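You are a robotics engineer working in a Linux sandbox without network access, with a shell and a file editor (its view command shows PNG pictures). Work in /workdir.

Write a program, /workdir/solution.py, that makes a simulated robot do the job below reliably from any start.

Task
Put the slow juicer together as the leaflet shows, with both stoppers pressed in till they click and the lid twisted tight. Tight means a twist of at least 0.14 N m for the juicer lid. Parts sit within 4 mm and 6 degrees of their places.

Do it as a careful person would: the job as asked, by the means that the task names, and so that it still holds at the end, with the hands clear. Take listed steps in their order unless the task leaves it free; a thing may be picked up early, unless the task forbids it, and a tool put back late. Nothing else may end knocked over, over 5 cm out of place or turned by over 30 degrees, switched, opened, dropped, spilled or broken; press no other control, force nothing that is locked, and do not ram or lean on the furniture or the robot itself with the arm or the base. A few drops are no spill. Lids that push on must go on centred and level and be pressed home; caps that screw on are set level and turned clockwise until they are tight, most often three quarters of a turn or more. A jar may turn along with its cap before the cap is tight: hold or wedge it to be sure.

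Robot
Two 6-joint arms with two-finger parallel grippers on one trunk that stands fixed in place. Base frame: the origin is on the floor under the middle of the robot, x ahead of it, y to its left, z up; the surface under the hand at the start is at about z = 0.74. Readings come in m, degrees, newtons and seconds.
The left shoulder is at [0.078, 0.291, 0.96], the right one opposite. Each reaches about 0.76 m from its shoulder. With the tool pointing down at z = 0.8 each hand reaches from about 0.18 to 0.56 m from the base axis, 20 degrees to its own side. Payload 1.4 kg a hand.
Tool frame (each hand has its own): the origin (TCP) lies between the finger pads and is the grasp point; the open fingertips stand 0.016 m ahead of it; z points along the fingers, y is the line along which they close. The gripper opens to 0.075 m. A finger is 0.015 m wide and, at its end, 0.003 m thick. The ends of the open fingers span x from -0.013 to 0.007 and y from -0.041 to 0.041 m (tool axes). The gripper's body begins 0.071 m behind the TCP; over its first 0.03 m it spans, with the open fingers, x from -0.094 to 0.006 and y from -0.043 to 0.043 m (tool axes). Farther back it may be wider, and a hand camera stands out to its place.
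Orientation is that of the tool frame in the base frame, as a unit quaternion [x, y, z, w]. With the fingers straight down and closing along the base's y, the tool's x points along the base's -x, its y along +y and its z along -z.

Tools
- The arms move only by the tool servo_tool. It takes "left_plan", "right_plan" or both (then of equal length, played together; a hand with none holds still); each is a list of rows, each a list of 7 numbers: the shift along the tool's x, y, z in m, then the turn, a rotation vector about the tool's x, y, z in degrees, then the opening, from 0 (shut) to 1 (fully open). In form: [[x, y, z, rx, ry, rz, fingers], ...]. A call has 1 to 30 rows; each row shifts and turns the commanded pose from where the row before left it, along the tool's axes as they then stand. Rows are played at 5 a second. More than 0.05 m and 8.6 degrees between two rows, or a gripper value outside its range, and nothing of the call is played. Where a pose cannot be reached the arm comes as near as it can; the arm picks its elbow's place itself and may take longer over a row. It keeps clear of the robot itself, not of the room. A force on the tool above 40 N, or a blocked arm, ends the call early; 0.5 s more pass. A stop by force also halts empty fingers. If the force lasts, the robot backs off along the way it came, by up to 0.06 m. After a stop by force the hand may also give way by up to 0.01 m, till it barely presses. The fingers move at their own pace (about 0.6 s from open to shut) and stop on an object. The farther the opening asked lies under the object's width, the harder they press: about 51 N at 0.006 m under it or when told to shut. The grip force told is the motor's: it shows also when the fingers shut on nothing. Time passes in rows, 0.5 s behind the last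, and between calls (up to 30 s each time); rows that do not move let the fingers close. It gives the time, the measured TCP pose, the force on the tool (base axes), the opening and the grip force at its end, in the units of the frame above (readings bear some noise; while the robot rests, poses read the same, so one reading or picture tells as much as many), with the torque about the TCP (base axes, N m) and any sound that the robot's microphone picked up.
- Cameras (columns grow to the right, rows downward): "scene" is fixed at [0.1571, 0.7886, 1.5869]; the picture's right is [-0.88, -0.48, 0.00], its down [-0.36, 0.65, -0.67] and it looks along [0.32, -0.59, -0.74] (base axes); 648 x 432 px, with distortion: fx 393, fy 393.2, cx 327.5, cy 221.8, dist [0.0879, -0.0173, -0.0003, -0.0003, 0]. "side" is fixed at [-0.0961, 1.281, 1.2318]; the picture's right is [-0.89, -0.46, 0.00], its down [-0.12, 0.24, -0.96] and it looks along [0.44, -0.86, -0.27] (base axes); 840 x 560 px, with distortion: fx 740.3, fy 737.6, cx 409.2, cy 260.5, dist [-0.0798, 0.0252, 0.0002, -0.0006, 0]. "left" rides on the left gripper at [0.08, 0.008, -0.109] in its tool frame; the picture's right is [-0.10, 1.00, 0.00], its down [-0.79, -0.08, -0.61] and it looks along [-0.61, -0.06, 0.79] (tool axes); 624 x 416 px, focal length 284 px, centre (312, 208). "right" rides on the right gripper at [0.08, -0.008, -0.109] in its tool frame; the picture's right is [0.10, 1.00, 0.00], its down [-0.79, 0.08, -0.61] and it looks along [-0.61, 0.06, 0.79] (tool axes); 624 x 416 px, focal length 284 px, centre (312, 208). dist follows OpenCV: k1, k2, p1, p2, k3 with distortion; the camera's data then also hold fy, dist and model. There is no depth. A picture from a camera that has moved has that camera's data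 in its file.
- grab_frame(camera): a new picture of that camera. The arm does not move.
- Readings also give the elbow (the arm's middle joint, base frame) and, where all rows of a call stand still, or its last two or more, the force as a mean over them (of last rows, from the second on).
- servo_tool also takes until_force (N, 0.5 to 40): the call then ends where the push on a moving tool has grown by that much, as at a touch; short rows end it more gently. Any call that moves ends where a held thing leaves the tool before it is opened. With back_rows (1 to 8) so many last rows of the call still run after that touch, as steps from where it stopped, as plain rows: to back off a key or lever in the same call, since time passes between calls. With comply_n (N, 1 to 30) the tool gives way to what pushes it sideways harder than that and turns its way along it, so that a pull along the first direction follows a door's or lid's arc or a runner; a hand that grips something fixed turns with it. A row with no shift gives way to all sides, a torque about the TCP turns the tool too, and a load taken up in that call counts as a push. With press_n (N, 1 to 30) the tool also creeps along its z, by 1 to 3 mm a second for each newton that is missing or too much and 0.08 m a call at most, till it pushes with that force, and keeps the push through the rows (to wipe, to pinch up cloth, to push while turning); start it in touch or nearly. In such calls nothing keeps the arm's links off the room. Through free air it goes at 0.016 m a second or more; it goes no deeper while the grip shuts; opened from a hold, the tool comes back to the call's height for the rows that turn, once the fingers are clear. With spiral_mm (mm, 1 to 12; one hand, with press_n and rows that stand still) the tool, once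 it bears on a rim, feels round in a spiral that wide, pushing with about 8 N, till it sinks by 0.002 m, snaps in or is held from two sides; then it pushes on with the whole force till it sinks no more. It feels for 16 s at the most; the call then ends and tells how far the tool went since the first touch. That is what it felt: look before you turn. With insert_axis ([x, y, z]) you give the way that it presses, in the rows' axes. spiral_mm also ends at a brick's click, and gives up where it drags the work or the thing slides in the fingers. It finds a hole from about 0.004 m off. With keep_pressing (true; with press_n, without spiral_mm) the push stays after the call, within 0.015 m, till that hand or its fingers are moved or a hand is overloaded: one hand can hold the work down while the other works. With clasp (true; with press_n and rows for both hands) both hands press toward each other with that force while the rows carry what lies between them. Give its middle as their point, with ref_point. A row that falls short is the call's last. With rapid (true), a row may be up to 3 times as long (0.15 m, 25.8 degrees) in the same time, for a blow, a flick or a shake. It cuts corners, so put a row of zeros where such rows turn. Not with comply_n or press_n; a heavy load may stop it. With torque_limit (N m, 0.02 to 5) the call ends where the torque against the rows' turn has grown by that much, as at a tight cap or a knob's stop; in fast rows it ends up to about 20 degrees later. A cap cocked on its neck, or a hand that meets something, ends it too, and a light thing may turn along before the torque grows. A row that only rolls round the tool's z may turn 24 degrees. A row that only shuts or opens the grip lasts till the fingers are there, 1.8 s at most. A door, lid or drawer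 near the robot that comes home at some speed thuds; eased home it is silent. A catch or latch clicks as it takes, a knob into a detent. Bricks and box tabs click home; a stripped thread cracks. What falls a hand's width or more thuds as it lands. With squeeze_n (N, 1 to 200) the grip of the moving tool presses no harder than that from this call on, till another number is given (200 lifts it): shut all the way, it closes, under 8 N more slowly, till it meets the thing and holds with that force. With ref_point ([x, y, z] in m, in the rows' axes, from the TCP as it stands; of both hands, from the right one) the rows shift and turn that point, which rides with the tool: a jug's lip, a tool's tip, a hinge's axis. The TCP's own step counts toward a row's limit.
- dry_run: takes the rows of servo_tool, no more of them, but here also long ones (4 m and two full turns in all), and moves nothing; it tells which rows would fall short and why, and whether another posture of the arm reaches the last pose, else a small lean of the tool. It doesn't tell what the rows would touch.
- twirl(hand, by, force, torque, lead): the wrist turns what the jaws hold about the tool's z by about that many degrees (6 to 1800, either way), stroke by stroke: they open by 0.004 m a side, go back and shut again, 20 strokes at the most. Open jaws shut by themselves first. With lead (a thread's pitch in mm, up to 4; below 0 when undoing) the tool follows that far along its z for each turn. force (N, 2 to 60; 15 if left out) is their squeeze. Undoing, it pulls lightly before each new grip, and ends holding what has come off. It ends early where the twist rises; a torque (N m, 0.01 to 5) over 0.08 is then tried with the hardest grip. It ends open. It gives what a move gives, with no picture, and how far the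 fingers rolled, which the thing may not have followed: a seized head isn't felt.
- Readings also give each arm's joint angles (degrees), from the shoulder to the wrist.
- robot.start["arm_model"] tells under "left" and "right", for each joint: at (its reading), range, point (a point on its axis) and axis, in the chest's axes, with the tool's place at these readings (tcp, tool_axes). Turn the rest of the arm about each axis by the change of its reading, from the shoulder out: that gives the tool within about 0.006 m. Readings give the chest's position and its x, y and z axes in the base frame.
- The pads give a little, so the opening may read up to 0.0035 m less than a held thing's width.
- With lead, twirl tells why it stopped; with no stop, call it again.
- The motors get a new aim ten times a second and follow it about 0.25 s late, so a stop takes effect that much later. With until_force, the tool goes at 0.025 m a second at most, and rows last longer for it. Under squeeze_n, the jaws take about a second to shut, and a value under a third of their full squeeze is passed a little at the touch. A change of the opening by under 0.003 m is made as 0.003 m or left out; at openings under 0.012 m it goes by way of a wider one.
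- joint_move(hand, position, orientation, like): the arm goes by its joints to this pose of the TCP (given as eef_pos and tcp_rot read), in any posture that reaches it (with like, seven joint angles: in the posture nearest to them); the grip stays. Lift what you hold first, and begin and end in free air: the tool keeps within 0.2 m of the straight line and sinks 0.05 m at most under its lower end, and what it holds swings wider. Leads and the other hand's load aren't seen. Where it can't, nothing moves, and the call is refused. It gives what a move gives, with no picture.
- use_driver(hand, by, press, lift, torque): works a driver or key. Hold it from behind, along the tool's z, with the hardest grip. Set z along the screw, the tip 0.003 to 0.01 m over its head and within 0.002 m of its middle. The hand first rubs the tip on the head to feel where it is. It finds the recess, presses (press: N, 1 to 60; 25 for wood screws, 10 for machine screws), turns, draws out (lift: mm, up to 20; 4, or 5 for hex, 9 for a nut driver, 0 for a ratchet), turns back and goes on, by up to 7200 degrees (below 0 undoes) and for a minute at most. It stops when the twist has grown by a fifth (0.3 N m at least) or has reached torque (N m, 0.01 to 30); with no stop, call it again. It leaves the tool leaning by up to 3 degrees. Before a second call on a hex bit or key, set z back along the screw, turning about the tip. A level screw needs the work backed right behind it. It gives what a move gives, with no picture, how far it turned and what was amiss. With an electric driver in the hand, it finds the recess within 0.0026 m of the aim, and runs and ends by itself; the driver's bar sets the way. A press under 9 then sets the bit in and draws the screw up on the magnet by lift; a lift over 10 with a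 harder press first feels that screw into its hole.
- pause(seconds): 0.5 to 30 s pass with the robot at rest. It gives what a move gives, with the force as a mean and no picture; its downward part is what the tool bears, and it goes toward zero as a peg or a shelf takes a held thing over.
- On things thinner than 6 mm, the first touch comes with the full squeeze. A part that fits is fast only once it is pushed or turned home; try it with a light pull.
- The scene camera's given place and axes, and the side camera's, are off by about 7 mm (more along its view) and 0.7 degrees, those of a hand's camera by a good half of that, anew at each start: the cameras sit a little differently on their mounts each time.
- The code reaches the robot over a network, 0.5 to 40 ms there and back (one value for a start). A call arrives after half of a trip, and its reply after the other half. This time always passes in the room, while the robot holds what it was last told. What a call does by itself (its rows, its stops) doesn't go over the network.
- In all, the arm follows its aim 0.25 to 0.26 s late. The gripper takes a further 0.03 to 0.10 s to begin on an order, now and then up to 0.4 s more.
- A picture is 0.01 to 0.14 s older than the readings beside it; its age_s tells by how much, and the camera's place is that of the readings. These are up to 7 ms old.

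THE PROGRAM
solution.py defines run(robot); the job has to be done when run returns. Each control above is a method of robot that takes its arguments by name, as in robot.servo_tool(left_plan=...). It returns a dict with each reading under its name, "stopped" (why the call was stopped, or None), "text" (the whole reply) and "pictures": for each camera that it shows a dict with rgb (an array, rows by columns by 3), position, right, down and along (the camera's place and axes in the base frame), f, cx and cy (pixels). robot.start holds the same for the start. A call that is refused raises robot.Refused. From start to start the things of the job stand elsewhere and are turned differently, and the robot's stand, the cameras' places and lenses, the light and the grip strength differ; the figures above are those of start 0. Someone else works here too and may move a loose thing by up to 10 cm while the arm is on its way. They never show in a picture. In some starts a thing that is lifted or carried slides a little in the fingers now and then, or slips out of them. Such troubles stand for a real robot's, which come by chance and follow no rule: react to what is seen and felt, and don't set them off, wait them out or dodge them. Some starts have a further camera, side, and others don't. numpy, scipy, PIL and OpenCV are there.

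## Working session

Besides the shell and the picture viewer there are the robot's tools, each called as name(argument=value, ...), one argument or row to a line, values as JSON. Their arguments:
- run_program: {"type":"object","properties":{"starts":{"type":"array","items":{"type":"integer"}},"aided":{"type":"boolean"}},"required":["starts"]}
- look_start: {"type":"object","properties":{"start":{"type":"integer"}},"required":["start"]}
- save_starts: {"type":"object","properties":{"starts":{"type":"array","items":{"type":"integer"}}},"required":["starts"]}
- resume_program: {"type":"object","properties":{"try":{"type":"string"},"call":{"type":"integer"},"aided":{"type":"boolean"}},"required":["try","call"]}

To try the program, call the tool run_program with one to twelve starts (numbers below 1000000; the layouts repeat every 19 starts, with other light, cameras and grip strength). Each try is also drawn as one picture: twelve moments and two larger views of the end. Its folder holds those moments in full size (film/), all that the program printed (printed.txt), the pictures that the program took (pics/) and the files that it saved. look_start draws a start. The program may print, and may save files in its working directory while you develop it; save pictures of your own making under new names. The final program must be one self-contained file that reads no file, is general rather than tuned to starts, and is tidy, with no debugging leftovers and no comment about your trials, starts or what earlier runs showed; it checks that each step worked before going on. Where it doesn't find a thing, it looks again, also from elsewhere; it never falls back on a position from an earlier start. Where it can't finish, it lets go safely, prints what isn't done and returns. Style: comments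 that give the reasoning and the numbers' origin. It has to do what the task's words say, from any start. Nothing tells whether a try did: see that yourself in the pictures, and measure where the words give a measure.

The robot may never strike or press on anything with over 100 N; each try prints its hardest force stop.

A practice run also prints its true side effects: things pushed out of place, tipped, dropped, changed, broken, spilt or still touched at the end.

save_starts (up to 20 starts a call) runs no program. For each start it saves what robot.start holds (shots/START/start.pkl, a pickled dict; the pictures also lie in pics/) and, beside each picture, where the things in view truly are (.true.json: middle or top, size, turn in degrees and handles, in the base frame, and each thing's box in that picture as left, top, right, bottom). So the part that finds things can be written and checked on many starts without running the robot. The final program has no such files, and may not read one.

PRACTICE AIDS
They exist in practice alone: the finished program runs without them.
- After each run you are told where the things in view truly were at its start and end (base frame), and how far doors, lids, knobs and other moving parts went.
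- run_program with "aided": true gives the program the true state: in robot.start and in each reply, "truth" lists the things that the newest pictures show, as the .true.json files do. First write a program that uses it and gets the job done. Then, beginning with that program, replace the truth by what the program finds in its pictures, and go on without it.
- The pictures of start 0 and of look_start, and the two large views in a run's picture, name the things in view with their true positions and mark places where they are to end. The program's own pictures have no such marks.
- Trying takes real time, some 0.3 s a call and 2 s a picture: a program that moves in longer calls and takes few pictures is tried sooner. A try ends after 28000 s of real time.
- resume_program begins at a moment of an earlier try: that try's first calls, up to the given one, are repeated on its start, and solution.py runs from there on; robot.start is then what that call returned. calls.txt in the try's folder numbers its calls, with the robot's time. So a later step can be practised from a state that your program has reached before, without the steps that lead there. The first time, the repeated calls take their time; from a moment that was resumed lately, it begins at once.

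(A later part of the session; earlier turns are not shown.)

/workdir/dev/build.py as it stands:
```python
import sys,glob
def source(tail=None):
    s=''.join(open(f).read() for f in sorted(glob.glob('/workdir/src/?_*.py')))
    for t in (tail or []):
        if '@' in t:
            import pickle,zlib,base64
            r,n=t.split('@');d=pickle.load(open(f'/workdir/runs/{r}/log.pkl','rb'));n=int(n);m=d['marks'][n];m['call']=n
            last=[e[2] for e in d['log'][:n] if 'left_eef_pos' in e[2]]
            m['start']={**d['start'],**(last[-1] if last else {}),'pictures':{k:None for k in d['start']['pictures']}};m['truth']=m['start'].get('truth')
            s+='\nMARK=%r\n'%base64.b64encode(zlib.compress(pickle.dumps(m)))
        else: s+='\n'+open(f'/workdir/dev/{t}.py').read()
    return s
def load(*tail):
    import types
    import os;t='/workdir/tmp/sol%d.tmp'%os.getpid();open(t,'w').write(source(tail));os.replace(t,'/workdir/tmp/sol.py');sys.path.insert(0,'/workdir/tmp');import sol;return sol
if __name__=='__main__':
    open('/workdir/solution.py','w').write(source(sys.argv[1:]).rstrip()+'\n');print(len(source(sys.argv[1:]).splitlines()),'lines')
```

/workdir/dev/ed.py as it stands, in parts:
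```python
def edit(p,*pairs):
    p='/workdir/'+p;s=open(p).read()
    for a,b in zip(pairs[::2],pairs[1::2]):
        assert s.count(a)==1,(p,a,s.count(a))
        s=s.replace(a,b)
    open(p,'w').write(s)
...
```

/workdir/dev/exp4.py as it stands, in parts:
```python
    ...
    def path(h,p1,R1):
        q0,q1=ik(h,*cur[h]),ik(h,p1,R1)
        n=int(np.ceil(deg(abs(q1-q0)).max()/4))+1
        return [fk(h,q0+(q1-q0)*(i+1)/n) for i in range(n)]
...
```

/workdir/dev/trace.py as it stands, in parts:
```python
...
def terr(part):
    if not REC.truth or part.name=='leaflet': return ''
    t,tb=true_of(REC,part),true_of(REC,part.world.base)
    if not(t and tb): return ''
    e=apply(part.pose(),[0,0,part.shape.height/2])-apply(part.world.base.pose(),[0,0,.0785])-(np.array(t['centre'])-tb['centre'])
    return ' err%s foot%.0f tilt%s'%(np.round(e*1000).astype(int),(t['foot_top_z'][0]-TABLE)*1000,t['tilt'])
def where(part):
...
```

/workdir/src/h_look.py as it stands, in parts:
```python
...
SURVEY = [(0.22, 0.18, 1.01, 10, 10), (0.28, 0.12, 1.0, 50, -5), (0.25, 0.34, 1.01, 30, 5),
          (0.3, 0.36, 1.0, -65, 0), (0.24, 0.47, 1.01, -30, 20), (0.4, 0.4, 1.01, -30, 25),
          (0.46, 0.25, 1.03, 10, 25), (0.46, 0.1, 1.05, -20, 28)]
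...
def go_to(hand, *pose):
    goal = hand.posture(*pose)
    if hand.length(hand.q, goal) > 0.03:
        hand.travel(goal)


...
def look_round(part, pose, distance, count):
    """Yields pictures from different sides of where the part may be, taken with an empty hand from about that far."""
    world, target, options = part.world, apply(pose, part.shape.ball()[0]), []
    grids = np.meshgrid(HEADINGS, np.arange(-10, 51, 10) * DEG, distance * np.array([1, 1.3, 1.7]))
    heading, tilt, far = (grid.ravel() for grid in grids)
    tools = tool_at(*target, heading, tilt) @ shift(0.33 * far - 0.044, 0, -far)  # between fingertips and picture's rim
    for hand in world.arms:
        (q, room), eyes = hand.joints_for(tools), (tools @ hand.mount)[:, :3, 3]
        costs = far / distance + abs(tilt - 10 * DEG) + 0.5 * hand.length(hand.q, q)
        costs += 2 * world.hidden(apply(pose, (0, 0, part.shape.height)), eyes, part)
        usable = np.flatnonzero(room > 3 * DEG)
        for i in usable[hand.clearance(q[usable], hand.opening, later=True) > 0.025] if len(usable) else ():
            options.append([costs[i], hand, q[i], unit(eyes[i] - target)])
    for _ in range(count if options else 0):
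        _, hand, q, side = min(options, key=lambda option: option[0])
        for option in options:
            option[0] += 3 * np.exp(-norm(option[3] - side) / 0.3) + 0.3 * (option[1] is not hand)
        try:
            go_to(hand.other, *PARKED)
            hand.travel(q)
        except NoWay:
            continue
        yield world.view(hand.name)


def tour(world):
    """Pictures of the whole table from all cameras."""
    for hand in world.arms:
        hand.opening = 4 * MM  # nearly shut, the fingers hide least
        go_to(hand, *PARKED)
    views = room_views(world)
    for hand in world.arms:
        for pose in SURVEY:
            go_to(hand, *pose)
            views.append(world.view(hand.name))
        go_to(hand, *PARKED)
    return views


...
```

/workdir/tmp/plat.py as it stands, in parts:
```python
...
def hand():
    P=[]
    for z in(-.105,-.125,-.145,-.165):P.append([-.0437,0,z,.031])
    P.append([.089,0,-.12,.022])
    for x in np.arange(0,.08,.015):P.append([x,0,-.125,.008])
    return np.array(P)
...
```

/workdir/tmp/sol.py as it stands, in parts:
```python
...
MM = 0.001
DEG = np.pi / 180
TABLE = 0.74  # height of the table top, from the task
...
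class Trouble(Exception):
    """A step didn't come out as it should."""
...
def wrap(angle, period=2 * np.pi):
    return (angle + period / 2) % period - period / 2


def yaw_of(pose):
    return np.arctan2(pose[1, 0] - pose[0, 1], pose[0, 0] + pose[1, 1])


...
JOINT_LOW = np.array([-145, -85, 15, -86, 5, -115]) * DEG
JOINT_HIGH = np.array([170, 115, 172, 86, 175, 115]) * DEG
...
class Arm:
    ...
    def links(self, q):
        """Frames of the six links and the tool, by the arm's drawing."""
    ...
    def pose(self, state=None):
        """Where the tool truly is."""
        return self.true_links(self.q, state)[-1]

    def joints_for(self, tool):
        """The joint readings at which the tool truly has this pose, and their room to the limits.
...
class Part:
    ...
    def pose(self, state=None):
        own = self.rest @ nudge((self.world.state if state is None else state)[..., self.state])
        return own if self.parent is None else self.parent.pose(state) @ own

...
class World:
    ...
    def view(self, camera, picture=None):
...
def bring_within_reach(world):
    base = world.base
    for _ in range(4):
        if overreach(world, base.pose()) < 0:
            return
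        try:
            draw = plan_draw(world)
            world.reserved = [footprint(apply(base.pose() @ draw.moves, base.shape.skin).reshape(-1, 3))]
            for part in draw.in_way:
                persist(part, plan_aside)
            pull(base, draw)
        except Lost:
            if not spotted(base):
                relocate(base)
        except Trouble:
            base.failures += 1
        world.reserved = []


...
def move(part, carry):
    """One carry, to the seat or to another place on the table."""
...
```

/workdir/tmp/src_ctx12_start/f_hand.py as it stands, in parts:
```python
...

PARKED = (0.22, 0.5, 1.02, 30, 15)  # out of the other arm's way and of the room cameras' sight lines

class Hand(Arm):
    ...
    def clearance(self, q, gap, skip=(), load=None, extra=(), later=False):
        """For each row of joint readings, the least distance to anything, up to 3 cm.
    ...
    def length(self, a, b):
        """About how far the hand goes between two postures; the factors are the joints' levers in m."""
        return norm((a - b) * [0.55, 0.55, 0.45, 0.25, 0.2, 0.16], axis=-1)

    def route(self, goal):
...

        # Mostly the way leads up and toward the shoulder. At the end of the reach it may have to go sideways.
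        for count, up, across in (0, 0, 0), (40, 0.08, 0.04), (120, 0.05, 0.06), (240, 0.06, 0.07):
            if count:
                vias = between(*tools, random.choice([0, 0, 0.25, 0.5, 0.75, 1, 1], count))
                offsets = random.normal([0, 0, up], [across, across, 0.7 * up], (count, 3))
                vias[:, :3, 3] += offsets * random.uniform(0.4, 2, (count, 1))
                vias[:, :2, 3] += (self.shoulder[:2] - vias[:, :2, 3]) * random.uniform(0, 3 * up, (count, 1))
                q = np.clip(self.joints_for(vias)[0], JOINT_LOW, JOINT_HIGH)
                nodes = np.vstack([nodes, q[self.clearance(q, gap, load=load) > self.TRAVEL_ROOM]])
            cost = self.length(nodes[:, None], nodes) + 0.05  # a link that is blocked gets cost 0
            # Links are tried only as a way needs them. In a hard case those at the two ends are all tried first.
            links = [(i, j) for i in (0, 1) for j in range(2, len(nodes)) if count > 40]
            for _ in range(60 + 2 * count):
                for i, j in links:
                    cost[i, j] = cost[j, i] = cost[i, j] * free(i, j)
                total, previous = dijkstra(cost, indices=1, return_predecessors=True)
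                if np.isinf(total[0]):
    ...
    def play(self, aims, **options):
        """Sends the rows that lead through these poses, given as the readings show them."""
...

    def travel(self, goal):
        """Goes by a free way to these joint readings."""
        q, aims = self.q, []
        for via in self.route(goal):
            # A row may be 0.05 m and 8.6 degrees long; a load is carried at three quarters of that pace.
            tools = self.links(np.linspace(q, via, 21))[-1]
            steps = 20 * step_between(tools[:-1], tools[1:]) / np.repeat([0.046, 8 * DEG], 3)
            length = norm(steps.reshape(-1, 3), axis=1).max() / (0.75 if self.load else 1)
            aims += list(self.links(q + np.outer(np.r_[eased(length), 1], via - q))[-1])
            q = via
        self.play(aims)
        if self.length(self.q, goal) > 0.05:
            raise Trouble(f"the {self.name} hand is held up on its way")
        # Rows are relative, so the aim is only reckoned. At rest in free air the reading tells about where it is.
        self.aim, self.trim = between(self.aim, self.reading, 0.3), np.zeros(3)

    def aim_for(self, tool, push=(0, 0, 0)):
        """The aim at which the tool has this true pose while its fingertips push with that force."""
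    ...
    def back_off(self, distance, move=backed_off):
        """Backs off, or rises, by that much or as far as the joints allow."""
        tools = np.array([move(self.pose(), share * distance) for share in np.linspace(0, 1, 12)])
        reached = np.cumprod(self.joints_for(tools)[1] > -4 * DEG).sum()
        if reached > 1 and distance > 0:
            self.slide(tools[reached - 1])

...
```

```bash
cd /workdir && sed -n 80,140p dev/trace.py; cat dev/aid.py | head -60; cat dev/rec.py; ls runs/045_start154 runs/048_start154; tail -12 runs/045_start154/calls.txt | cut -c1-260
```

```text
        seen=r.get('truth') or [];st=[t for t in seen if 'stopper' in t['name']]
        for t in seen:
            if t['name'] in NAMES: T[NAMES[t['name']]]=t
        if len(st)==2: T['s']=st
    if 'base' not in T: return ''
    b=T['base'];B=shift(b['centre'][0],b['centre'][1],TABLE)@turn(Z,b['yaw']*DEG);out=[]
    mid={'pulp cup':(-98.6,55),'juice cup':(98.6,55),'sieve':(98.6,96),'bowl':(0,154),'seal':(0,133),'cage':(0,162),'screen':(0,168),'auger':(0,181),'lid':(0,227.3),'hopper':(0,287),'pusher':(0,279)}
    items=[(n,T[n],m) for n,m in mid.items() if n in T]+[('stopper',t,(79.9*np.sign(apply(inv(B),t['centre'])[0]),156)) for t in T.get('s',[])]
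    for n,t,(x,z) in items:
        e=apply(inv(B),t['centre'])*1000-[x,0,z];yaw=wrap((t['yaw']-b['yaw'])*DEG,np.pi*(2 if n=='bowl' else 1))/DEG if n in('bowl','cage') else 0
        if norm(e)>2.8 or t['tilt']>3 or abs(yaw)>3.5: out.append('%s%s t%s y%.0f'%(n,e,t['tilt'],yaw))
    return 'OFF '+'; '.join(out[:3]) if out else 'all seated'
NAMES={'juicer base':'base','juice cup':'juice cup','pulp cup':'pulp cup','cup sieve':'sieve','juicer bowl':'bowl','shaft seal':'seal','wiper cage':'cage','juicing screen':'screen','auger':'auger','hopper':'hopper','pusher':'pusher','juicer lid':'lid'}
np.set_printoptions(precision=1,suppress=True,linewidth=220)
def true_poses(truth):
    out={};st=['pulp stopper','juice stopper']
    for t in truth:
        n=st.pop(0) if t['name']=='spout stopper' else NAMES.get(t['name'])
        if n: out[n]=shift(t['centre'][0],t['centre'][1],t['foot_top_z'][0])@turn(Z,t['yaw']*DEG)
    return out
def draw_fits(rgb,fits,z=1.5):
    im=cv2.resize(rgb[:,:,::-1],None,fx=z,fy=z,interpolation=cv2.INTER_CUBIC)
    for f in fits:
        if not hasattr(f,'edges'): continue
        uv=f.edges.view.pixels(apply(f.pose,f.edges.points))
        for u,c,w in zip(uv,f.credit,f.edges.weights):
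            cv2.circle(im,tuple(np.round(((u+.5)*z-.5)*4).astype(int).tolist()),3,(0,0,255) if c<.25 else (0,255,0) if w==1 else (255,255,0),-1,cv2.LINE_AA,2)
        cv2.putText(im,'%.2f'%f.quality,tuple((uv.mean(0)*z).astype(int).tolist()),0,.5,(0,255,255) if getattr(f,'good',1) else (255,0,255),1)
    return im
import pickle,time
class Rec:
    """records replies; gives the truth for printing"""
    def __init__(s,robot,say=print):
        s.Refused=getattr(robot,'Refused',KeyError);s.say=say;s.robot=robot;s.start=robot.start;s.log=[];s.truth=robot.start.get('truth');s.n=0;s.pic=0;s.marks={}
    def __getattr__(s,name):
        f=getattr(s.robot,name)
        def call(**k):
            r=f(**k);s.n+=1
            if r.get('pictures'): s.pic+=1
            if r.get('truth'): s.truth=r['truth']
            odd={a:b for a,b in r.items() if not a.startswith(('left_','right_')) and 'allow a turn' not in a and not a.startswith('stop') and a not in('taken','time','text','pictures','truth','stopped','chest position','chest axes')}
            if odd or r.get('stopped'): s.say('   [%d]'%s.n,(r.get('stopped') or '')[:90],odd or '')
            c={a:b for a,b in r.items() if a!='pictures'}
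            c['pictures']={n:{a:(cv2.imencode('.png',b)[1] if a=='rgb' else b) for a,b in p.items()} for n,p in r.get('pictures',{}).items()}
            s.log.append((name,k,c));return r
        return call
    def save(s,**more): pickle.dump(dict(start=s.start,log=s.log,marks=s.marks,**more),open('log.pkl','wb'))
def true_of(rec,part):
    ts=[t for t in rec.truth if NAMES.get(t['name'])==part.name or ('stopper' in part.name and 'stopper' in t['name'])]
    return min(ts,key=lambda t:norm(np.array(t['centre'])-part.pose()[:3,3])) if ts else None
def report(rec,part,tag='',fit=None,hand=None):
    b=part.world.base;s='%-9s [%d]'%(tag,rec.n)
    st=step_between(seat_of(part),part.pose()) if part.step else np.zeros(6)
    d=part.pose()[:3,3]-seat_of(part)[:3,3]
    s+=' est-seat %s lean %.1f'%(d*1000,lean_of(part.pose())/DEG) if norm(d[:2])<.03 else ''
    if rec.truth:
        t,tb=true_of(rec,part),true_of(rec,b)
        if t and tb:
            e=apply(part.pose(),[0,0,part.shape.height/2])-apply(b.pose(),[0,0,.0785])-(np.array(t['centre'])-tb['centre'])
            s+=' err %s true foot %.0f tilt %s yaw %s'%(e*1000,(t['foot_top_z'][0]-TABLE)*1000,t['tilt'],t['yaw'])
    if fit is not None: s+=' q %.2f n %d jar %.0f'%(fit.quality,fit.support,getattr(fit,'jar',-1))
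    if hand: s+=' gap %.1f F %s'%(hand.gap*1000,hand.force.round(0))
    print(s)

def mark(rec,W):
    nm=lambda p:p and p.name
    rec.marks[rec.n]=dict(state=W.state.copy(),cov=W.covariance.copy(),table=W.table,
        parts={n:dict({k:v for k,v in vars(p).items() if k not in('world','shape','step','parent')},parent=nm(p.parent)) for n,p in W.parts.items()},
        arms={a.name:dict(aim=a.aim,opening=a.opening,q_seen=a.q_seen,load=nm(a.load)) for a in W.arms})
def restore(rec):
    import base64,zlib
    m=pickle.loads(zlib.decompress(base64.b64decode(MARK)));rec.n=m['call'];rec.log=[('x',{},{'pictures':{}})]*rec.n
    rec.start=dict(m['start'],**{k:v for k,v in rec.start.items() if k!='pictures'});rec.truth=rec.truth or m['truth']
    W=World(rec);W.table=m['table'];W.state=m['state'];W.covariance=m['cov'];by={**W.parts,**{a.name:a for a in W.arms},None:None}
    for n,d in m['parts'].items(): vars(W.parts[n]).update(d,parent=by[d['parent']])
    for a in W.arms: d=m['arms'][a.name];vars(a).update(d,load=by[d['load']])
    return W
runs/045_start154:
calls.txt
film
film.png
pics
printed.txt
solution.py

runs/048_start154:
calls.txt
film
film.png
printed.txt
r.txt
solution.py
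337 484.7 s servo_tool
338 486.5 s servo_tool
339 488.0 s servo_tool
340 489.5 s servo_tool
341 491.3 s servo_tool
342 492.8 s servo_tool
343 494.3 s servo_tool
344 495.4 s servo_tool
345 496.4 s servo_tool
346 497.5 s servo_tool
347 500.7 s servo_tool
348 501.5 s servo_tool
```

```bash
cd /workdir && cat src/d_vision.py src/e_xfind.py
```

```text
# ---------------------------------------------------------------------------
# Pictures, and fitting a shape's edges to them.
# ---------------------------------------------------------------------------

class View:
    """A picture without distortion, in opponent colours, with the robot masked out."""

    def __init__(self, picture):
        rgb, self.f = picture["rgb"], picture["f"]
        if "dist" in picture:
            lens, ideal = (np.array([[self.f, 0, picture["cx"]], [0, fy, picture["cy"]], [0, 0, 1]])
                           for fy in (picture["fy"], self.f))
            rgb = cv2.undistort(rgb, lens, np.array(picture["dist"]), None, ideal)
        self.centre = np.array([picture["cx"], picture["cy"]]) - 0.5  # pixel centres are whole numbers here
        self.given = frame(np.c_[picture["right"], picture["down"], picture["along"]], picture["position"])
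        # Table, walls and floor are grey and fill the brighter half: they set white balance and exposure.
        sample = rgb[::4, ::4].reshape(-1, 3).astype(float)
        grey = np.median(sample[sample.sum(1) > np.percentile(sample.sum(1), 45)], 0)
        self.colour = cv2.transform((rgb * (0.55 / grey)).astype(np.float32), OPPONENT)
        self.covered = (rgb.max(2) == 0).astype(np.uint8) if "dist" in picture else np.zeros(rgb.shape[:2], np.uint8)
        self.own_hand = np.zeros_like(self.covered)
        self.to_tool = np.eye(4)

    def pixels(self, points):
        return points[..., :2] / np.maximum(points[..., 2:], 1e-3) * self.f + self.centre

    def at(self, image, pixels, outside=0):
        grid = pixels.astype(np.float32).reshape(len(pixels), -1, 2)
        values = cv2.remap(image, grid, None, cv2.INTER_LINEAR, borderValue=outside)
        return values.reshape(pixels.shape[:-1] + image.shape[2:])

    def cover_balls(self, places, radii):
        for place, radius in zip(places, radii):
            if place[2] > 1.5 * radius:
                size = radius * self.f * norm(place) / place[2] ** 2 + 3
                cv2.circle(self.covered, tuple(self.pixels(place).astype(int).tolist()), int(size), 1, -1)

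    def cover_hand(self, mount, gap):
        """Draws the camera's own hand. All of it lies at x below 8 mm in tool axes."""
        self.to_tool = mount
        pieces = [finger[i:i + 2].reshape(-1, 3) for finger in finger_slices(gap) for i in range(len(FINGER) - 1)]
        for corners in pieces + [CARRIAGE]:
            hull = cv2.convexHull(np.round(self.pixels(apply(inv(mount), corners))).astype(np.int32))
            cv2.fillConvexPoly(self.own_hand, hull, 1)
        self.near_hand = cv2.dilate(self.own_hand, np.ones((9, 9), np.uint8))

    def shows(self, points):
        """Whether points in camera axes are in the picture and not behind the robot."""
        pixels = self.pixels(points)
        inside = np.all((pixels > 3) & (pixels < np.array(self.covered.shape[::-1]) - 4), -1) & (points[:, 2] > 0.03)
        u, v = np.round(pixels[inside]).astype(int).T
        hidden = self.covered[v, u] > 0
        if self.own_hand.any():
            hidden |= (self.near_hand[v, u] > 0) & (apply(self.to_tool, points[inside])[:, X] < 8 * MM)
        inside[inside] = ~hidden
        return inside

    @lru_cache(maxsize=6)
    def slope(self, blur):
        """The picture's gradient to the right and downward."""
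        smooth = cv2.GaussianBlur(self.colour, (0, 0), blur)
        return [cv2.Sobel(smooth, -1, i, 1 - i, scale=blur / 8) for i in (1, 0)]


def cast_scene(scene, rays):
    """Like Shape.cast, for (shape, pose in camera axes) pairs; the last column tells which was hit."""
    hits = np.tile([np.inf, GREY, 0, -1, -1], (len(rays), 1))
    for k, (shape, pose) in enumerate(scene):
        middle, radius = shape.ball()
        middle = apply(pose, middle)
        i = np.flatnonzero(middle @ middle - (rays @ middle) ** 2 < radius ** 2)
        if len(i):
            own = shape.cast(inv(pose)[:3, 3], rays[i] @ pose[:3, :3])
            nearer = own[:, 0] < hits[i, 0]
            hits[i[nearer], :4], hits[i[nearer], 4] = own[nearer], k
    return hits


class Edges:
    """Points on a thing's edges, with the direction and the colour step that the picture should show."""

    def __init__(self, view, pose, points, tangents, steps, weights):
        self.view, self.pose, self.points, self.steps, self.weights = view, pose, points, steps, weights
        seen = apply(pose, points)
        self.pixels = view.pixels(seen)
        along = unit(view.pixels(apply(pose, points + 1e-4 * tangents)) - self.pixels)
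        self.normals = np.c_[-along[:, 1], along[:, 0]]
        # How far each point moves across its edge, in pixels, for a step of the thing in its own axes.
        rate = np.c_[self.normals, -(self.normals * seen[:, :2]).sum(1) / seen[:, 2]] * view.f / seen[:, 2:]
        rate = rate @ pose[:3, :3]
        self.rates = np.c_[rate, np.cross(points, rate)]
        size = norm(steps, axis=1)
        self.clear = size == 0  # an edge of clear plastic may be lighter or darker than what is behind it
        self.needed = np.clip(0.25 * size, 0.02, 0.08)

    @classmethod
    def of_shape(cls, view, shape, squash, pose, others, spacing, any_colour):
        eye = inv(pose)[:3, 3]
        points, tangents, paints = shape.outline(eye, spacing * max(norm(eye - shape.ball()[0]), 0.1) / view.f)
        keep = view.shows(apply(pose, points))
        points, tangents, clear = points[keep], tangents[keep], paints[keep] == CLEAR
        seen = apply(pose, points)
        depth = norm(seen, axis=1)
        across = np.cross(seen / depth[:, None], tangents @ pose[:3, :3].T)
        # A ray just to each side of a point tells whether it is in sight, and which paints meet there.
        offset = unit(across) * (0.8 * depth / view.f)[:, None]
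        a, b = np.split(cast_scene([(shape, pose)] + others, unit(np.vstack([seen + offset, seen - offset]))), 2)
        near, far = np.minimum(a[:, 0], b[:, 0]), np.maximum(a[:, 0], b[:, 0])
        own = np.where(a[:, 0] < b[:, 0], a[:, 4], b[:, 4]) == 0
        divides = np.any(a[:, 3:] != b[:, 3:], 1) | (far > near + 4 * MM)
        keep = np.where(clear, near > depth - 3 * MM, own & divides & (abs(near - depth) < 15 * MM))
        keep &= (far > depth - 3 * MM) & (norm(across, axis=1) > 0.3)
        keep &= (near > depth - 5 * MM) | (abs(tangents[:, Z]) > 0.1)
        if len(points):
            before_hand = view.at(view.own_hand, view.pixels(seen)) > 0
            for hit in a, b:
                hit[before_hand & (hit[:, 0] > depth + 0.03), 1:3] = BLACK, 0
        # The light comes from above. Where colours differ, brightness counts for less, as it varies more.
        lit = [PAINT[hit[:, 1].astype(int)] * np.where(hit[:, 1] == GREY, 1, 0.8 + 0.3 * hit[:, 2])[:, None]
               for hit in (a, b)]
        steps = lit[0] - lit[1]
        steps[:, 0] *= np.where(norm(steps[:, 1:], axis=1) > 0.1, 0.4, 1)
        keep &= clear | (norm(steps, axis=1) > 0.02)
        faint = clear | (a[:, 1] == b[:, 1])
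        steps[clear if lean_of(view.given @ pose) < 45 * DEG else faint] = 0
        weights = np.where(faint, 0.3, 1)
        points, tangents = points[keep] @ squash, tangents[keep] @ squash
        return cls(view, pose, points, tangents, steps[keep] * (not any_colour), weights[keep])

    @classmethod
    def of_fingers(cls, view, pose, gap):
        shares = (np.arange(5)[:, None, None] + 0.5) / 5
        tangents = np.diff(FINGER_OUTLINE, axis=0)
        points = (FINGER_OUTLINE[:-1] + shares * tangents + [0, gap / 2, 0]).reshape(-1, 3)
        tangents = np.tile(unit(tangents), (5, 1))
        points, tangents = np.vstack([points, points * [1, -1, 1]]), np.vstack([tangents, tangents * [-1, 1, -1]])
        return cls(view, pose, points, tangents, np.tile([-0.3, 0, 0], (len(points), 1)), np.ones(len(points)))

    def agreement(self, change):
        """How much a colour change, of shape (points, any, 3), is like the expected step."""
        return np.where(self.clear[:, None], norm(change, axis=2), np.einsum("ntc,nc->nt", change, unit(self.steps)))

    def scores(self, poses, blur):
        """How well the edges fall on the picture's at each of these poses."""
        pixels = self.view.pixels(apply(poses, self.points)).swapaxes(0, 1)
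        right, down = (self.view.at(slope, pixels) for slope in self.view.slope(blur))
        change = right * self.normals[:, 0, None, None] + down * self.normals[:, 1, None, None]
        strength = self.agreement(change) / (0.7 * self.needed[:, None])
        return self.weights @ (strength / (1 + abs(strength))) / self.weights.sum()

    def probe(self, reach):
        """Finds the picture's edges along each normal: their offsets, and strengths from 0 to 1."""
        t = np.arange(-reach - 1.5, reach + 1.6, 0.5)
        line = self.pixels[:, None] + self.normals[:, None] * t[:, None]
        along = self.normals[:, None, ::-1] * [-1, 1]
        profile = sum(self.view.at(self.view.colour, line + k * along) for k in (-1.3, 0, 1.3)) / 3
        change = profile[:, 4:] - profile[:, :-4]
        step = self.agreement((change[:, :-2] + 2 * change[:, 1:-1] + change[:, 2:]) / 4) / self.needed[:, None]
        a, b, c = step[:, :-2], step[:, 1:-1], step[:, 2:]
        peak = (b > a) & (b >= c) & (b > 0.3)
        self.offsets = t[4:-4] + 0.25 * (a - c) / np.where(peak, a - 2 * b + c, -1)
        self.strengths = np.where(peak, b * b / (1 + b * b), 0)

    def match(self, step, sigma):
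        """For the thing moved by a step: the offset of the likeliest edge at each point, and its credit."""
        credit = self.strengths * np.exp(-0.5 * ((self.offsets - (self.rates @ step)[:, None]) / sigma) ** 2)
        best = np.arange(len(credit)), credit.argmax(1)
        return self.offsets[best], credit[best]


class Fit:
    """A thing's pose in camera axes, fitted to one picture, starting from a pose with a covariance."""
    FEWEST = 12  # edge points

    def __init__(self, edges_at, pose, covariance):
        self.pose, self.quality, self.support = pose, 0.0, 0.0
        edges = edges_at(pose, 6)
        if len(edges.points) < self.FEWEST:
            return
        self.search(edges, covariance)
        prior = inv(covariance)
        for sigma in 2.5, 1.5, 1.0:
            edges = edges_at(self.pose, 4)
            if len(edges.points) < self.FEWEST:
                return
            edges.probe(int(2 * sigma) + 1)
            back, step = step_between(self.pose, pose), np.zeros(6)
            for _ in range(3):
                offsets, credit = edges.match(step, sigma)
                # Neighbouring points err alike, so each counts as good to about 1.5 pixels only.
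                weighted = edges.rates.T * credit * edges.weights / 2
                information, pull = weighted @ edges.rates, weighted @ offsets
                step = np.linalg.solve(information + prior, pull + prior @ back)
            self.pose = self.pose @ nudge(step)
        self.support = edges.weights.sum()
        self.quality = edges.match(step, 1.0)[1] @ edges.weights / self.support
        # What the picture alone says, as a step from the fitted pose, with the shapes' own errors added.
        self.noise = inv(information + np.diag(spread(100, 100, 60, 60) ** -2))
        self.step = self.noise @ (pull - information @ step)
        # The range comes from the size, which blur and lighting falsify by several per cent for the smallest parts.
        sight = inv(self.pose)[:3, 3] * max(0.004, (3 * MM / norm(edges.points.std(0))) ** 2)
        self.noise += np.diag(spread(0.3, 0.3, 0.4, 0.4) ** 2)
        self.noise[:3, :3] += np.outer(sight, sight)

    def search(self, edges, covariance):
        """Where the edges may be several pixels off, tries random poses and closes in on the best."""
        random, origin, best = np.random.default_rng(0), self.pose, np.zeros(6)
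        root = np.linalg.cholesky(covariance)
        doubt, scale = np.sqrt(np.mean(np.sum((edges.rates @ root) ** 2, 1))), 1.0
        while doubt * scale > 1.5:
            steps = best + scale * random.normal(size=(800 if scale == 1 else 300, 6)) @ root.T
            steps[0] = best
            scores = edges.scores(origin @ nudge(steps), 4 if doubt * scale > 12 else 2 if doubt * scale > 4 else 1.3)
            best = steps[np.argmax(scores - 0.004 * np.sum((steps @ inv(root).T) ** 2, 1))]
            scale *= 0.55
        self.pose = origin @ nudge(best)


# ---------------------------------------------------------------------------
# Finding a thing anywhere on the table.
# ---------------------------------------------------------------------------

WHOLE_TABLE = np.array([(0.1, -0.75), (0.95, 0.75)])  # a little more than the arms can reach
# Weights of brightness, the two colour differences and edge strength. Shadows make brightness the least sure.
WEIGHTS = np.array([0.6, 1, 1, 0.12], np.float32)


def explained(world, view, paints=range(len(PAINT))):
    """The pixels that show the robot, or a known thing in one of these paints."""
    size, rows, columns = 4, *view.covered.shape
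    pixels = np.stack(np.meshgrid(np.arange(1.5, columns, size), np.arange(1.5, rows, size)), -1)
    rays = unit(np.dstack([(pixels - view.centre) / view.f, np.ones(pixels.shape[:2])]))
    depth, paint, *_ = cast_scene(world.scene(view), rays.reshape(-1, 3)).T
    known = (np.isfinite(depth) & np.isin(paint, paints)).reshape(rays.shape[:2])
    known = cv2.resize(known.astype(np.uint8), (columns, rows), interpolation=cv2.INTER_NEAREST)
    return cv2.dilate(known | view.covered | view.own_hand, np.ones((5, 5), np.uint8)) > 0


def unexplained(world, view):
    """The picture's colours and edge strength where it shows nothing known, and an image that is 1 there."""
    free = np.float32(~explained(world, view))
    edge = sum(np.sum(slope ** 2, 2) for slope in view.slope(1.0))
    edge /= edge + 9 * np.median(edge)  # half strength at three times the picture's grain
    return np.dstack([view.colour, edge]) * WEIGHTS * free[..., None], free


def expected(shape, pose, points, eyes, blur):
    """What the eyes would see toward these points, on average, if the shape stood at that pose."""
    total = 0
    for eye in apply(inv(pose), eyes):
        rays = unit(apply(inv(pose), points.reshape(-1, 3)) - eye)
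        rims, _, paints = shape.outline(eye, blur)
        off = np.full(len(rays), np.inf)
        if CLEAR in paints:
            off = cKDTree(unit(rims[paints == CLEAR] - eye)).query(rays)[0] * norm(eye)
        total += np.c_[PAINT[shape.cast(eye, rays)[:, 1].astype(int)], np.exp(-0.5 * (off / blur) ** 2)]
    return (total * WEIGHTS / len(eyes)).astype(np.float32).reshape(*points.shape[:-1], 4)


def candidates(world, shape, views, area, stance, yaws):
    """The likeliest poses of a thing on the table, each with a vote from 0 to 1.

    All pictures are laid onto a few level planes and averaged. What truly is there stays sharp in that
    average and the rest smears out, so it can be matched with the same average made from the shape."""
    body = apply(stance, shape.skin)
    radius = norm(body[:, :2], axis=1).max()
    cell = np.clip(radius / 12, 2.5 * MM, 10 * MM)
    levels = np.linspace(2 * MM, min(body[:, Z].max() - 1 * MM, 0.085), 4)
    reach = int(radius / cell) + 4

    def planes(xs, ys):
        return np.stack(np.meshgrid(levels, xs, ys, indexing="ij"), -1)[..., [1, 2, 0]]

    places = planes(*(np.arange(low - reach * cell, high + reach * cell, cell) for low, high in area.T))
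    places = (places + [0, 0, TABLE]).astype(np.float32)
    total, weight, eyes = 0, 0, []
    for view in views:
        camera = world.camera(view)
        eyes.append(camera[:3, 3] - [*area.mean(0), TABLE])
        pixels = view.pixels(apply(inv(camera).astype(np.float32), places)).reshape(-1, places.shape[2], 2)
        features, free = unexplained(world, view)
        total, weight = total + view.at(features, pixels), weight + view.at(free, pixels)
    # One picture's worth of bare table goes in too, so that a place seen by few counts for less.
    bare = np.float32([*PAINT[GREY], 0.2]) * WEIGHTS
    seen = ((total + 0.5 * bare) / (weight[..., None] + 0.5)).reshape(*places.shape[:-1], 4)
    channels = 4 if any(cone[5] == CLEAR for cone in shape.cones) else 3
    seen, window, votes = seen[..., :channels], planes(*[np.arange(-reach, reach + 1) * cell] * 2), []
    for yaw in yaws:
        pose = turn(Z, yaw) @ stance
        model = expected(shape, pose, window, np.array(eyes[::len(eyes) // 5 + 1]), cell)[..., :channels]
        near = shape.distance(apply(inv(pose), window.reshape(-1, 3))).reshape(window.shape[:-1]) < 4 * cell
        alike = apart = 0
        for plane, pattern, mask in zip(seen, model, near.any(0, keepdims=True).astype(np.float32).repeat(4, 0)):
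            pattern = (pattern - np.average(pattern.reshape(-1, channels), 0, mask.ravel())) * mask[..., None]
            alike += sum(cv2.filter2D(plane[..., k], -1, pattern[..., k]) for k in range(channels))
            apart += (np.sum(pattern ** 2) + cv2.filter2D(np.sum(plane ** 2, 2), -1, mask)
                      - np.sum(cv2.filter2D(plane, -1, mask) ** 2, 2) / mask.sum())
        votes.append(2 * alike / apart)
    yaws, votes = yaws[np.argmax(votes, 0)], np.max(votes, 0)
    found, spots = [], places[0, ..., :2]
    votes[np.any((spots < area[0]) | (spots > area[1]), -1)] = -1
    for _ in range(5):
        best = np.unravel_index(votes.argmax(), votes.shape)
        found.append((votes[best], shift(*spots[best], TABLE) @ turn(Z, yaws[best]) @ stance))
        votes[norm(spots - spots[best], axis=-1) < max(0.6 * radius, 0.02)] = -1
    return found


def likeness(world, view, paint):
    """How much each pixel looks like that paint, from 0 to 1."""
    def hue(colour):
        return np.concatenate([0.12 * np.log(colour[..., :1] + 0.05), colour[..., 1:] / (colour[..., :1] + 0.1)], -1)

    seen = hue(cv2.GaussianBlur(view.colour, (0, 0), 1)) - hue(PAINT[GREY])
    wanted = hue(PAINT[paint]) - hue(PAINT[GREY])
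    if paint == BLACK:
        share = seen @ wanted / (wanted @ wanted) - 3 * norm(seen[..., 1:], axis=2)
    else:  # against the surroundings, as the table mirrors more colour than clear plastic has
        coarse = cv2.medianBlur(cv2.resize(seen.astype(np.float32), (16, 11), interpolation=cv2.INTER_AREA), 5)
        share = (seen - cv2.resize(coarse, seen.shape[1::-1]))[..., 1:] @ wanted[1:] / (wanted[1:] @ wanted[1:])
    share = np.clip(2 * share - 0.5, 0, 1)
    # A known thing may hide the part, and one of a similar paint tells nothing either way.
    similar = explained(world, view, (RED, BROWN, BLACK, MESH) if paint == BLACK else (RED, BROWN, ORANGE))
    return np.float32(np.select([similar, explained(world, view)], [0.3 + 0.2 * share, 0.3 + 0.7 * share], share))


def by_colour(part, views, area):
    """Poses, turned any way, in which a part of one colour lies within patches of that colour in all pictures."""
    shape, random, middle = part.shape, np.random.default_rng(0), part.shape.ball()[0]
    maps = [(view, inv(part.world.camera(view)), likeness(part.world, view, shape.cones[0][5])) for view in views]
    skin = random.permutation(shape.skin)[:100] - middle

    def cover(points):
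        return np.mean([view.at(image, view.pixels(apply(eye, points)), 0.3).mean(1) for view, eye, image in maps], 0)

    def above_table(poses):
        return raised(poses, np.maximum(TABLE - apply(poses, skin)[..., Z].min(1), 0))

    # It may lie on the table or on top of another thing.
    spots = np.stack(np.meshgrid(*(np.arange(*span, 0.01) for span in area.T), TABLE), -1).reshape(-1, 3)
    overhead = np.array([*area.mean(0), 10])
    depth = part.world.depth(overhead, spots, part)
    hit = np.isfinite(depth)
    spots = np.vstack([spots, overhead + unit(spots[hit] - overhead) * depth[hit, None]]) + middle
    spot = spots[cover(spots[:, None] + 0.6 * skin[:20]).argmax()]
    # Many random turns each climb to their own best, in ever smaller steps; the worst drop out on the way.
    poses = above_table(shift(*spot) @ nudge(np.c_[np.zeros((60, 3)), Rotation.random(60, 0).as_rotvec()]))
    for scale in 0.8 ** np.arange(14):
        steps = scale * random.normal(size=(40, 6)) * np.repeat([0.3 * shape.radius, 15 * DEG], 3)
        steps[0] = 0
        tried = above_table((poses[:, None] @ nudge(steps)).reshape(-1, 4, 4))
        votes = cover(apply(tried, skin))
        best = votes.reshape(-1, len(steps)).argmax(1) + len(steps) * np.arange(len(poses))
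        best = best[np.argsort(-votes[best])[:-3]]
        poses = tried[best]
    return [(vote, pose @ shift(*-middle)) for k, (vote, pose) in enumerate(zip(votes[best], poses))
            if np.all(poses[:k, :3, Z] @ pose[:3, Z] < np.cos(30 * DEG))]


def likely_poses(part, views, area, fallen=False):
    """The best candidates for a part that stands or, if it may have fallen, lies or leans in any way."""
    def best(options, count):
        # The seal is the same either way up, so its top is taken to be the side that faces up and toward the robot.
        options = [(vote, pose) for vote, pose in options
                   if part.name != "seal" or pose[:3, Z] @ ([0, 0, 2] - pose[:3, 3]) > 0]
        options.sort(key=lambda option: -option[0])
        return [option for option in options[:count] if option[0] > 0.7 * options[0][0]]

    world, shape = part.world, part.shape
    options = best(candidates(world, shape, views, area, shape.stance, shape.yaws), 5)
    if fallen:
        options += best(chain(*(candidates(world, shape, views, area, stance, np.arange(0, 360, 15) * DEG)
                                for stance in shape.falls)), 5)
        if not shape.boxes and len({cone[5] for cone in shape.cones}) == 1:
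            options += best(by_colour(part, views, area), 6)
    return sorted(options, key=lambda option: -option[0])


def lettering(world, views, side):
    """How bright the tray is where PULP and JUICE would be printed if they were on this side."""
    x, y = np.meshgrid(np.r_[-116:-80:4, 82:118:4], side * np.arange(42, 54, 3))
    points, light = np.c_[x.ravel(), y.ravel(), np.full(x.size, 10)] * MM, []
    for view in views:
        seen = apply(inv(world.camera(view)) @ world.base.pose(), points)
        free = view.shows(seen) & (cast_scene(world.scene(view), unit(seen))[:, 0] > norm(seen, axis=1) - 5 * MM)
        light += list(view.at(view.colour, view.pixels(seen))[free, 0])
    return np.median(light) if light else 0


def find(part, views, options, needed):
    """Tries each (vote, pose) by fitting the part's edges there in all pictures, and keeps the best."""
    world, part.known, last = part.world, False, part.pose()
    before, trials = (world.state, world.covariance, part.rest, part.parent, part.play), []
    for vote, pose in options:
        # The nearest pictures go first. The base has to start with the room cameras, as the arms still err.
        if part is not world.base:
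            views = sorted(views, key=lambda view: norm(world.camera(view)[:3, 3] - pose[:3, 3]))
        standing = np.allclose(pose[Z], part.shape.stance[Z] + [0, 0, 0, TABLE])
        across = 3 + 0.06 * part.shape.radius / MM
        # Off the table top the lean is in doubt. A poor first picture can mislead a wide search, so a narrow one too.
        doubts = [spread(across, 0.15, 0.15, 8)] if standing else [spread(across, across, lean, 8) for lean in (1, 8)]
        play = STANDING if standing else LYING
        for doubt, yaw in product(doubts, (0, np.pi) if part.name == "bowl" else (0,)):
            world.state, world.covariance = (np.copy(array) for array in before[:2])
            part.put(pose @ turn(Z, yaw), doubt, play=play)
            fits = [world.fit_part(view, part) for view in views]
            support = np.sqrt([fit.support for fit in fits])
            quality = support @ [fit.quality for fit in fits] / (support.sum() + 5)
            if quality > needed:
                trials.append((quality + 0.3 * vote, (world.state, world.covariance, part.rest, None, play)))
    _, best = max([(0, before), *trials], key=lambda trial: trial[0])
    world.state, world.covariance, part.rest, part.parent, part.play = best
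    part.known = bool(trials)
    if part.known and part is world.base:
        # Its two ends look alike. At first the lettering tells them apart, later the way it stood before.
        if world.table is None:
            wrong_way = lettering(world, views, 1) > lettering(world, views, -1)
        else:
            wrong_way = part.pose()[:, X] @ last[:, X] < 0
        if wrong_way:
            part.put(part.pose() @ turn(Z, np.pi), STANDING)
    return part.known
```

```bash
cd /workdir && cp -r src tmp/src_ctx13_start && cat dev/ed.py && python3 - <<'E'
import sys;sys.path.insert(0,'dev')
from ed import *
edit('src/f_hand.py',
"q = np.clip(self.joints_for(vias)[0], JOINT_LOW, JOINT_HIGH)\n","q = well_within(self.joints_for(vias)[0])\n",
'''PARKED = (0.22''','''def well_within(q):
    """On the way the joints trail their aim by some degrees, and an aim beyond a joint's end halts the move."""
    return np.clip(q, JOINT_LOW + 5 * DEG, JOINT_HIGH - 5 * DEG)


PARKED = (0.22''',
'''    def travel(self, goal):
''','''    def travel(self, goal, tries=3):
''',
'''        if self.length(self.q, goal) > 0.05:
            raise Trouble(f"the {self.name} hand is held up on its way")
''','''        if self.length(self.q, goal) > 0.05:
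            if tries == 1:
                raise Trouble(f"the {self.name} hand is held up on its way")
            self.play([self.links(well_within(self.q))[-1]])
            self.travel(goal, tries - 1)
''')
edit('src/h_look.py',
'''        except NoWay:
            continue
        yield''','''        except Trouble:
            continue
        yield''',
'''        for pose in SURVEY:
            go_to(hand, *pose)
            views.append(world.view(hand.name))
''','''        for pose in SURVEY:
            with suppress(Trouble):
                go_to(hand, *pose)
                views.append(world.view(hand.name))
''',
'''    for hand in world.arms:
        hand.back_off(TABLE + 0.15 - hand.pose()[Z, 3])
''','''    for hand in world.arms:
        hemmed_in = hand.clearance(hand.q[None], hand.gap)[0] < 0.01
        with suppress(Trouble):
            hand.back_off(max(TABLE + 0.15 - hand.pose()[Z, 3], 50 * MM * hemmed_in))
''')
E
python3 dev/build.py aid rec trace
```

```text
def edit(p,*pairs):
    p='/workdir/'+p;s=open(p).read()
    for a,b in zip(pairs[::2],pairs[1::2]):
        assert s.count(a)==1,(p,a,s.count(a))
        s=s.replace(a,b)
    open(p,'w').write(s)
def swap(p,start,end,new):
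    p='/workdir/'+p;s=open(p).read();assert s.count(start)==1,(start,s.count(start));a=s.index(start);b=s.index(end,a+1) if end else len(s)
    open(p,'w').write(s[:a]+new+s[b:])
2380 lines
```

```bash
cd /workdir && python3 - <<'E'
import sys;sys.path.insert(0,'dev')
from ed import *
edit('dev/trace.py',
'''    return ' err%s foot%.0f tilt%s'%(np.round(e*1000).astype(int),(t['foot_top_z'][0]-TABLE)*1000,t['tilt'])''',
'''    y=' yaw est%.0f true%.0f'%(wrap(yaw_of(part.pose())-yaw_of(part.world.base.pose()),np.pi)/DEG,wrap((t['yaw']-tb['yaw'])*DEG,np.pi)/DEG) if part.name in('bowl','cage') else ''
    return ' err%s foot%.0f tilt%s'%(np.round(e*1000).astype(int),(t['foot_top_z'][0]-TABLE)*1000,t['tilt'])+y''')
E
python3 dev/build.py aid rec trace; cat runs/045_start152/printed.txt | head; df -h /workdir | tail -1
```

```text
2381 lines
/dev/vda        252G  8.9G   73G  11% /
```

run_program(
  starts=[152,153,154,155],
  aided=true,
)

```text
start 152: the program ran to its end; ended at 701 s after 548 calls; force stops 0; side effects: none; picture: runs/049_start152/film.png
truly, at the start (base frame, m): juicer base middle [0.589, 0.145, 0.818], turned -80.0 degrees; juice cup middle [0.389, -0.37, 0.783], turned 37.0 degrees; pulp cup middle [0.348, 0.374, 0.783], turned 19.0 degrees; cup sieve middle [0.416, 0.01, 0.752], turned -77.0 degrees; juicer bowl middle [0.642, 0.453, 0.769], turned -129.0 degrees; shaft seal middle [0.369, -0.072, 0.744], turned -175.0 degrees; wiper cage middle [0.454, 0.376, 0.773], turned -88.0 degrees; juicing screen middle [0.441, 0.55, 0.779], turned 132.0 degrees; auger middle [0.385, 0.232, 0.784], turned -171.0 degrees; hopper middle [0.531, -0.33, 0.762], turned -109.0 degrees; pusher middle [0.494, -0.144, 0.788],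 turned 0.0 degrees; spout stopper middle [0.431, 0.075, 0.75], turned -13.0 degrees; spout stopper middle [0.328, 0.063, 0.75], turned -126.0 degrees; juicer lid middle [0.62, -0.164, 0.792], turned -167.0 degrees
truly, at the end (base frame, m): juicer base middle [0.589, 0.145, 0.818], turned -80.0 degrees; juice cup middle [0.604, 0.048, 0.795], turned 87.0 degrees; pulp cup middle [0.573, 0.241, 0.795], turned -51.0 degrees; cup sieve middle [0.603, 0.05, 0.836], turned -58.0 degrees; juicer bowl middle [0.589, 0.146, 0.894], turned -82.0 degrees; wiper cage middle [0.589, 0.146, 0.902], turned -82.0 degrees; juicing screen middle [0.589, 0.146, 0.908], turned 78.0 degrees; auger middle [0.589, 0.145, 0.921], turned 165.0 degrees; hopper middle [0.589, 0.146, 1.027], turned -49.0 degrees; pusher middle [0.589, 0.146, 1.019], turned 29.0 degrees; spout stopper middle [0.577, 0.225, 0.896], turned -34.0 degrees; juicer lid middle [0.589, 0.146, 0.967], turned 41.0 degrees
pulcup [69 the juice cup isn't where it was] (jui-) <sought 88 juice cup> juicup sie bow sea cag scr aug pulsto juisto lid hop? hop pus
OFF sieve[-2.6 -2.7 -0. ] t0 y0; stopper[-1.2 -2.7  0. ] t0 y0 | calls 548 real 1065 cpu 113

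start 153: the program ran to its end; ended at 912 s after 734 calls; force stops 0; side effects: none; picture: runs/049_start153/film.png
truly, at the start (base frame, m): juicer base middle [0.55, 0.101, 0.818], turned 5.0 degrees; juice cup middle [0.422, -0.285, 0.783], turned -109.0 degrees; pulp cup middle [0.383, 0.234, 0.783], turned 15.0 degrees; cup sieve middle [0.35, 0.155, 0.752], turned -90.0 degrees; juicer bowl middle [0.602, 0.351, 0.769], turned -140.0 degrees; shaft seal middle [0.329, -0.094, 0.744], turned -48.0 degrees; wiper cage middle [0.407, 0.432, 0.773], turned -82.0 degrees; juicing screen middle [0.414, 0.619, 0.779], turned 107.0 degrees; auger middle [0.42, -0.039, 0.784], turned -65.0 degrees; hopper middle [0.631, -0.296, 0.762], turned 136.0 degrees; pusher middle [0.418, -0.127, 0.788], turned -78.0 degrees; spout stopper middle [0.351, 0.094, 0.75], turned -50.0 degrees; spout stopper middle [0.336, -0.148, 0.75], turned 129.0 degrees; juicer lid middle [0.622, -0.065, 0.792], turned -91.0 degrees
truly, at the end (base frame, m): juicer base middle [0.514, 0.102, 0.818], turned 3.0 degrees; juice cup middle [0.613, 0.108, 0.795], turned -104.0 degrees; pulp cup middle [0.416, 0.096, 0.795], turned 8.0 degrees; cup sieve middle [0.612, 0.109, 0.836], turned -77.0 degrees; juicer bowl middle [0.513, 0.102, 0.894], turned 2.0 degrees; wiper cage middle [0.512, 0.102, 0.902], turned -178.0 degrees; juicing screen middle [0.513, 0.103, 0.908], turned 30.0 degrees; auger middle [0.514, 0.102, 0.921], turned -62.0 degrees; hopper middle [0.513, 0.102, 1.027], turned -174.0 degrees; pusher middle [0.514, 0.102, 1.019], turned -56.0 degrees; spout stopper middle [0.593, 0.105, 0.896], turned 2.0 degrees; spout stopper middle [0.433, 0.099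, 0.896], turned 171.0 degrees; juicer lid middle [0.513, 0.102, 0.967], turned 91.0 degrees
sie? juisto? <pulled 128 [506.8 101.> pulcup juicup sie? sie bow? [284 a part has slipped out of the fingers] <sought 300 bowl at[506.> bow [345 a part has slipped out of the fingers] <sought 361 seal at[320.> sea cag (lid-) (lid-) scr (lid+) (lid-) aug (lid-) (lid+) pulsto (lid-) (lid-) juisto (lid-) lid hop pus
all seated | calls 734 real 1244 cpu 170

start 154: the program ran to its end; ended at 776 s after 599 calls; force stops 0; side effects: none; picture: runs/049_start154/film.png
truly, at the start (base frame, m): juicer base middle [0.427, -0.013, 0.818], turned 178.0 degrees; juice cup middle [0.338, -0.319, 0.783], turned -7.0 degrees; pulp cup middle [0.233, 0.068, 0.783], turned -161.0 degrees; cup sieve middle [0.394, -0.155, 0.752], turned 126.0 degrees; juicer bowl middle [0.57, 0.186, 0.769], turned 164.0 degrees; shaft seal middle [0.232, -0.115, 0.744], turned 64.0 degrees; wiper cage middle [0.371, 0.178, 0.773], turned -109.0 degrees; juicing screen middle [0.257, 0.319, 0.779], turned 79.0 degrees; auger middle [0.222, -0.224, 0.784], turned -154.0 degrees; hopper middle [0.415, -0.494, 0.762], turned 29.0 degrees; pusher middle [0.529, -0.512, 0.788], turned 108.0 degrees; spout stopper middle [0.289, -0.456, 0.75], turned 8.0 degrees; spout stopper middle [0.24, -0.374, 0.75], turned 159.0 degrees; juicer lid middle [0.456, -0.285, 0.792], turned -169.0 degrees; juicer leaflet middle [0.71, -0.307, 0.873], turned -91.0 degrees
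truly, at the end (base frame, m): juicer base middle [0.427, -0.013, 0.818], turned 178.0 degrees; juice cup middle [0.33, -0.008, 0.795], turned 136.0 degrees; pulp cup middle [0.526, -0.017, 0.795], turned 169.0 degrees; cup sieve middle [0.33, -0.009, 0.836], turned 134.0 degrees; juicer bowl middle [0.426, -0.013, 0.894], turned 177.0 degrees; wiper cage middle [0.426, -0.013, 0.902], turned 178.0 degrees; juicing screen middle [0.426, -0.013, 0.908], turned 65.0 degrees; auger middle [0.427, -0.012, 0.921], turned -121.0 degrees; hopper middle [0.426, -0.012, 1.027], turned 95.0 degrees; pusher middle [0.427, -0.012, 1.019], turned 166.0 degrees; spout stopper middle [0.346, -0.008, 0.896], turned 76.0 degrees; spout stopper middle [0.506, -0.017, 0.896], turned -104.0 degrees; juicer lid middle [0.426, -0.013, 0.967], turned 59.0 degrees
pulcup (lid+) [75 the lid has been moved] [91 a part has slipped out of the fingers] <sought 107 juice cup> juicup? juicup sie bow (cag-) sea? sea (cag+) cag scr aug pulsto juisto lid hop pus
all seated | calls 599 real 1163 cpu 153

start 155: the program ran to its end; ended at 838 s after 621 calls; force stops 0; side effects: none; picture: runs/049_start155/film.png
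truly, at the start (base frame, m): juicer base middle [0.591, 0.053, 0.818], turned 81.0 degrees; juice cup middle [0.537, -0.389, 0.783], turned 9.0 degrees; pulp cup middle [0.364, 0.409, 0.783], turned 143.0 degrees; cup sieve middle [0.365, 0.072, 0.752], turned 155.0 degrees; juicer bowl middle [0.635, 0.39, 0.769], turned 83.0 degrees; shaft seal middle [0.396, 0.172, 0.744], turned 93.0 degrees; wiper cage middle [0.472, 0.267, 0.773], turned 1.0 degrees; juicing screen middle [0.488, 0.419, 0.779], turned -59.0 degrees; auger middle [0.411, -0.051, 0.784], turned -10.0 degrees; hopper middle [0.674, -0.428, 0.762], turned 18.0 degrees; pusher middle [0.482, -0.238, 0.788], turned -87.0 degrees; spout stopper middle [0.457, 0.132, 0.75], turned 123.0 degrees; spout stopper middle [0.37, -0.132, 0.75], turned 34.0 degrees; juicer lid middle [0.655, -0.26, 0.792], turned 88.0 degrees
truly, at the end (base frame, m): juicer base middle [0.569, 0.057, 0.818], turned 91.0 degrees; juice cup middle [0.568, 0.154, 0.795], turned 32.0 degrees; pulp cup middle [0.572, -0.042, 0.795], turned 105.0 degrees; cup sieve middle [0.568, 0.154, 0.836], turned 149.0 degrees; juicer bowl middle [0.57, 0.056, 0.894], turned 91.0 degrees; wiper cage middle [0.569, 0.056, 0.902], turned -89.0 degrees; juicing screen middle [0.569, 0.056, 0.908], turned -98.0 degrees; auger middle [0.57, 0.056, 0.922], turned -23.0 degrees; hopper middle [0.57, 0.056, 1.027], turned 63.0 degrees; pusher middle [0.57, 0.056, 1.019], turned -66.0 degrees; spout stopper middle [0.569, 0.136, 0.896], turned 24.0 degrees; juicer lid middle [0.57, 0.056, 0.967], turned -81.0 degrees
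<pulled 68 [561. 53.5]> pulcup? pulcup juicup? [168 a part has slipped out of the fingers] <sought 184 juice cup> juicup sie bow sea cag scr aug pulsto juisto lid hop pus
all seated | calls 621 real 1235 cpu 160
```

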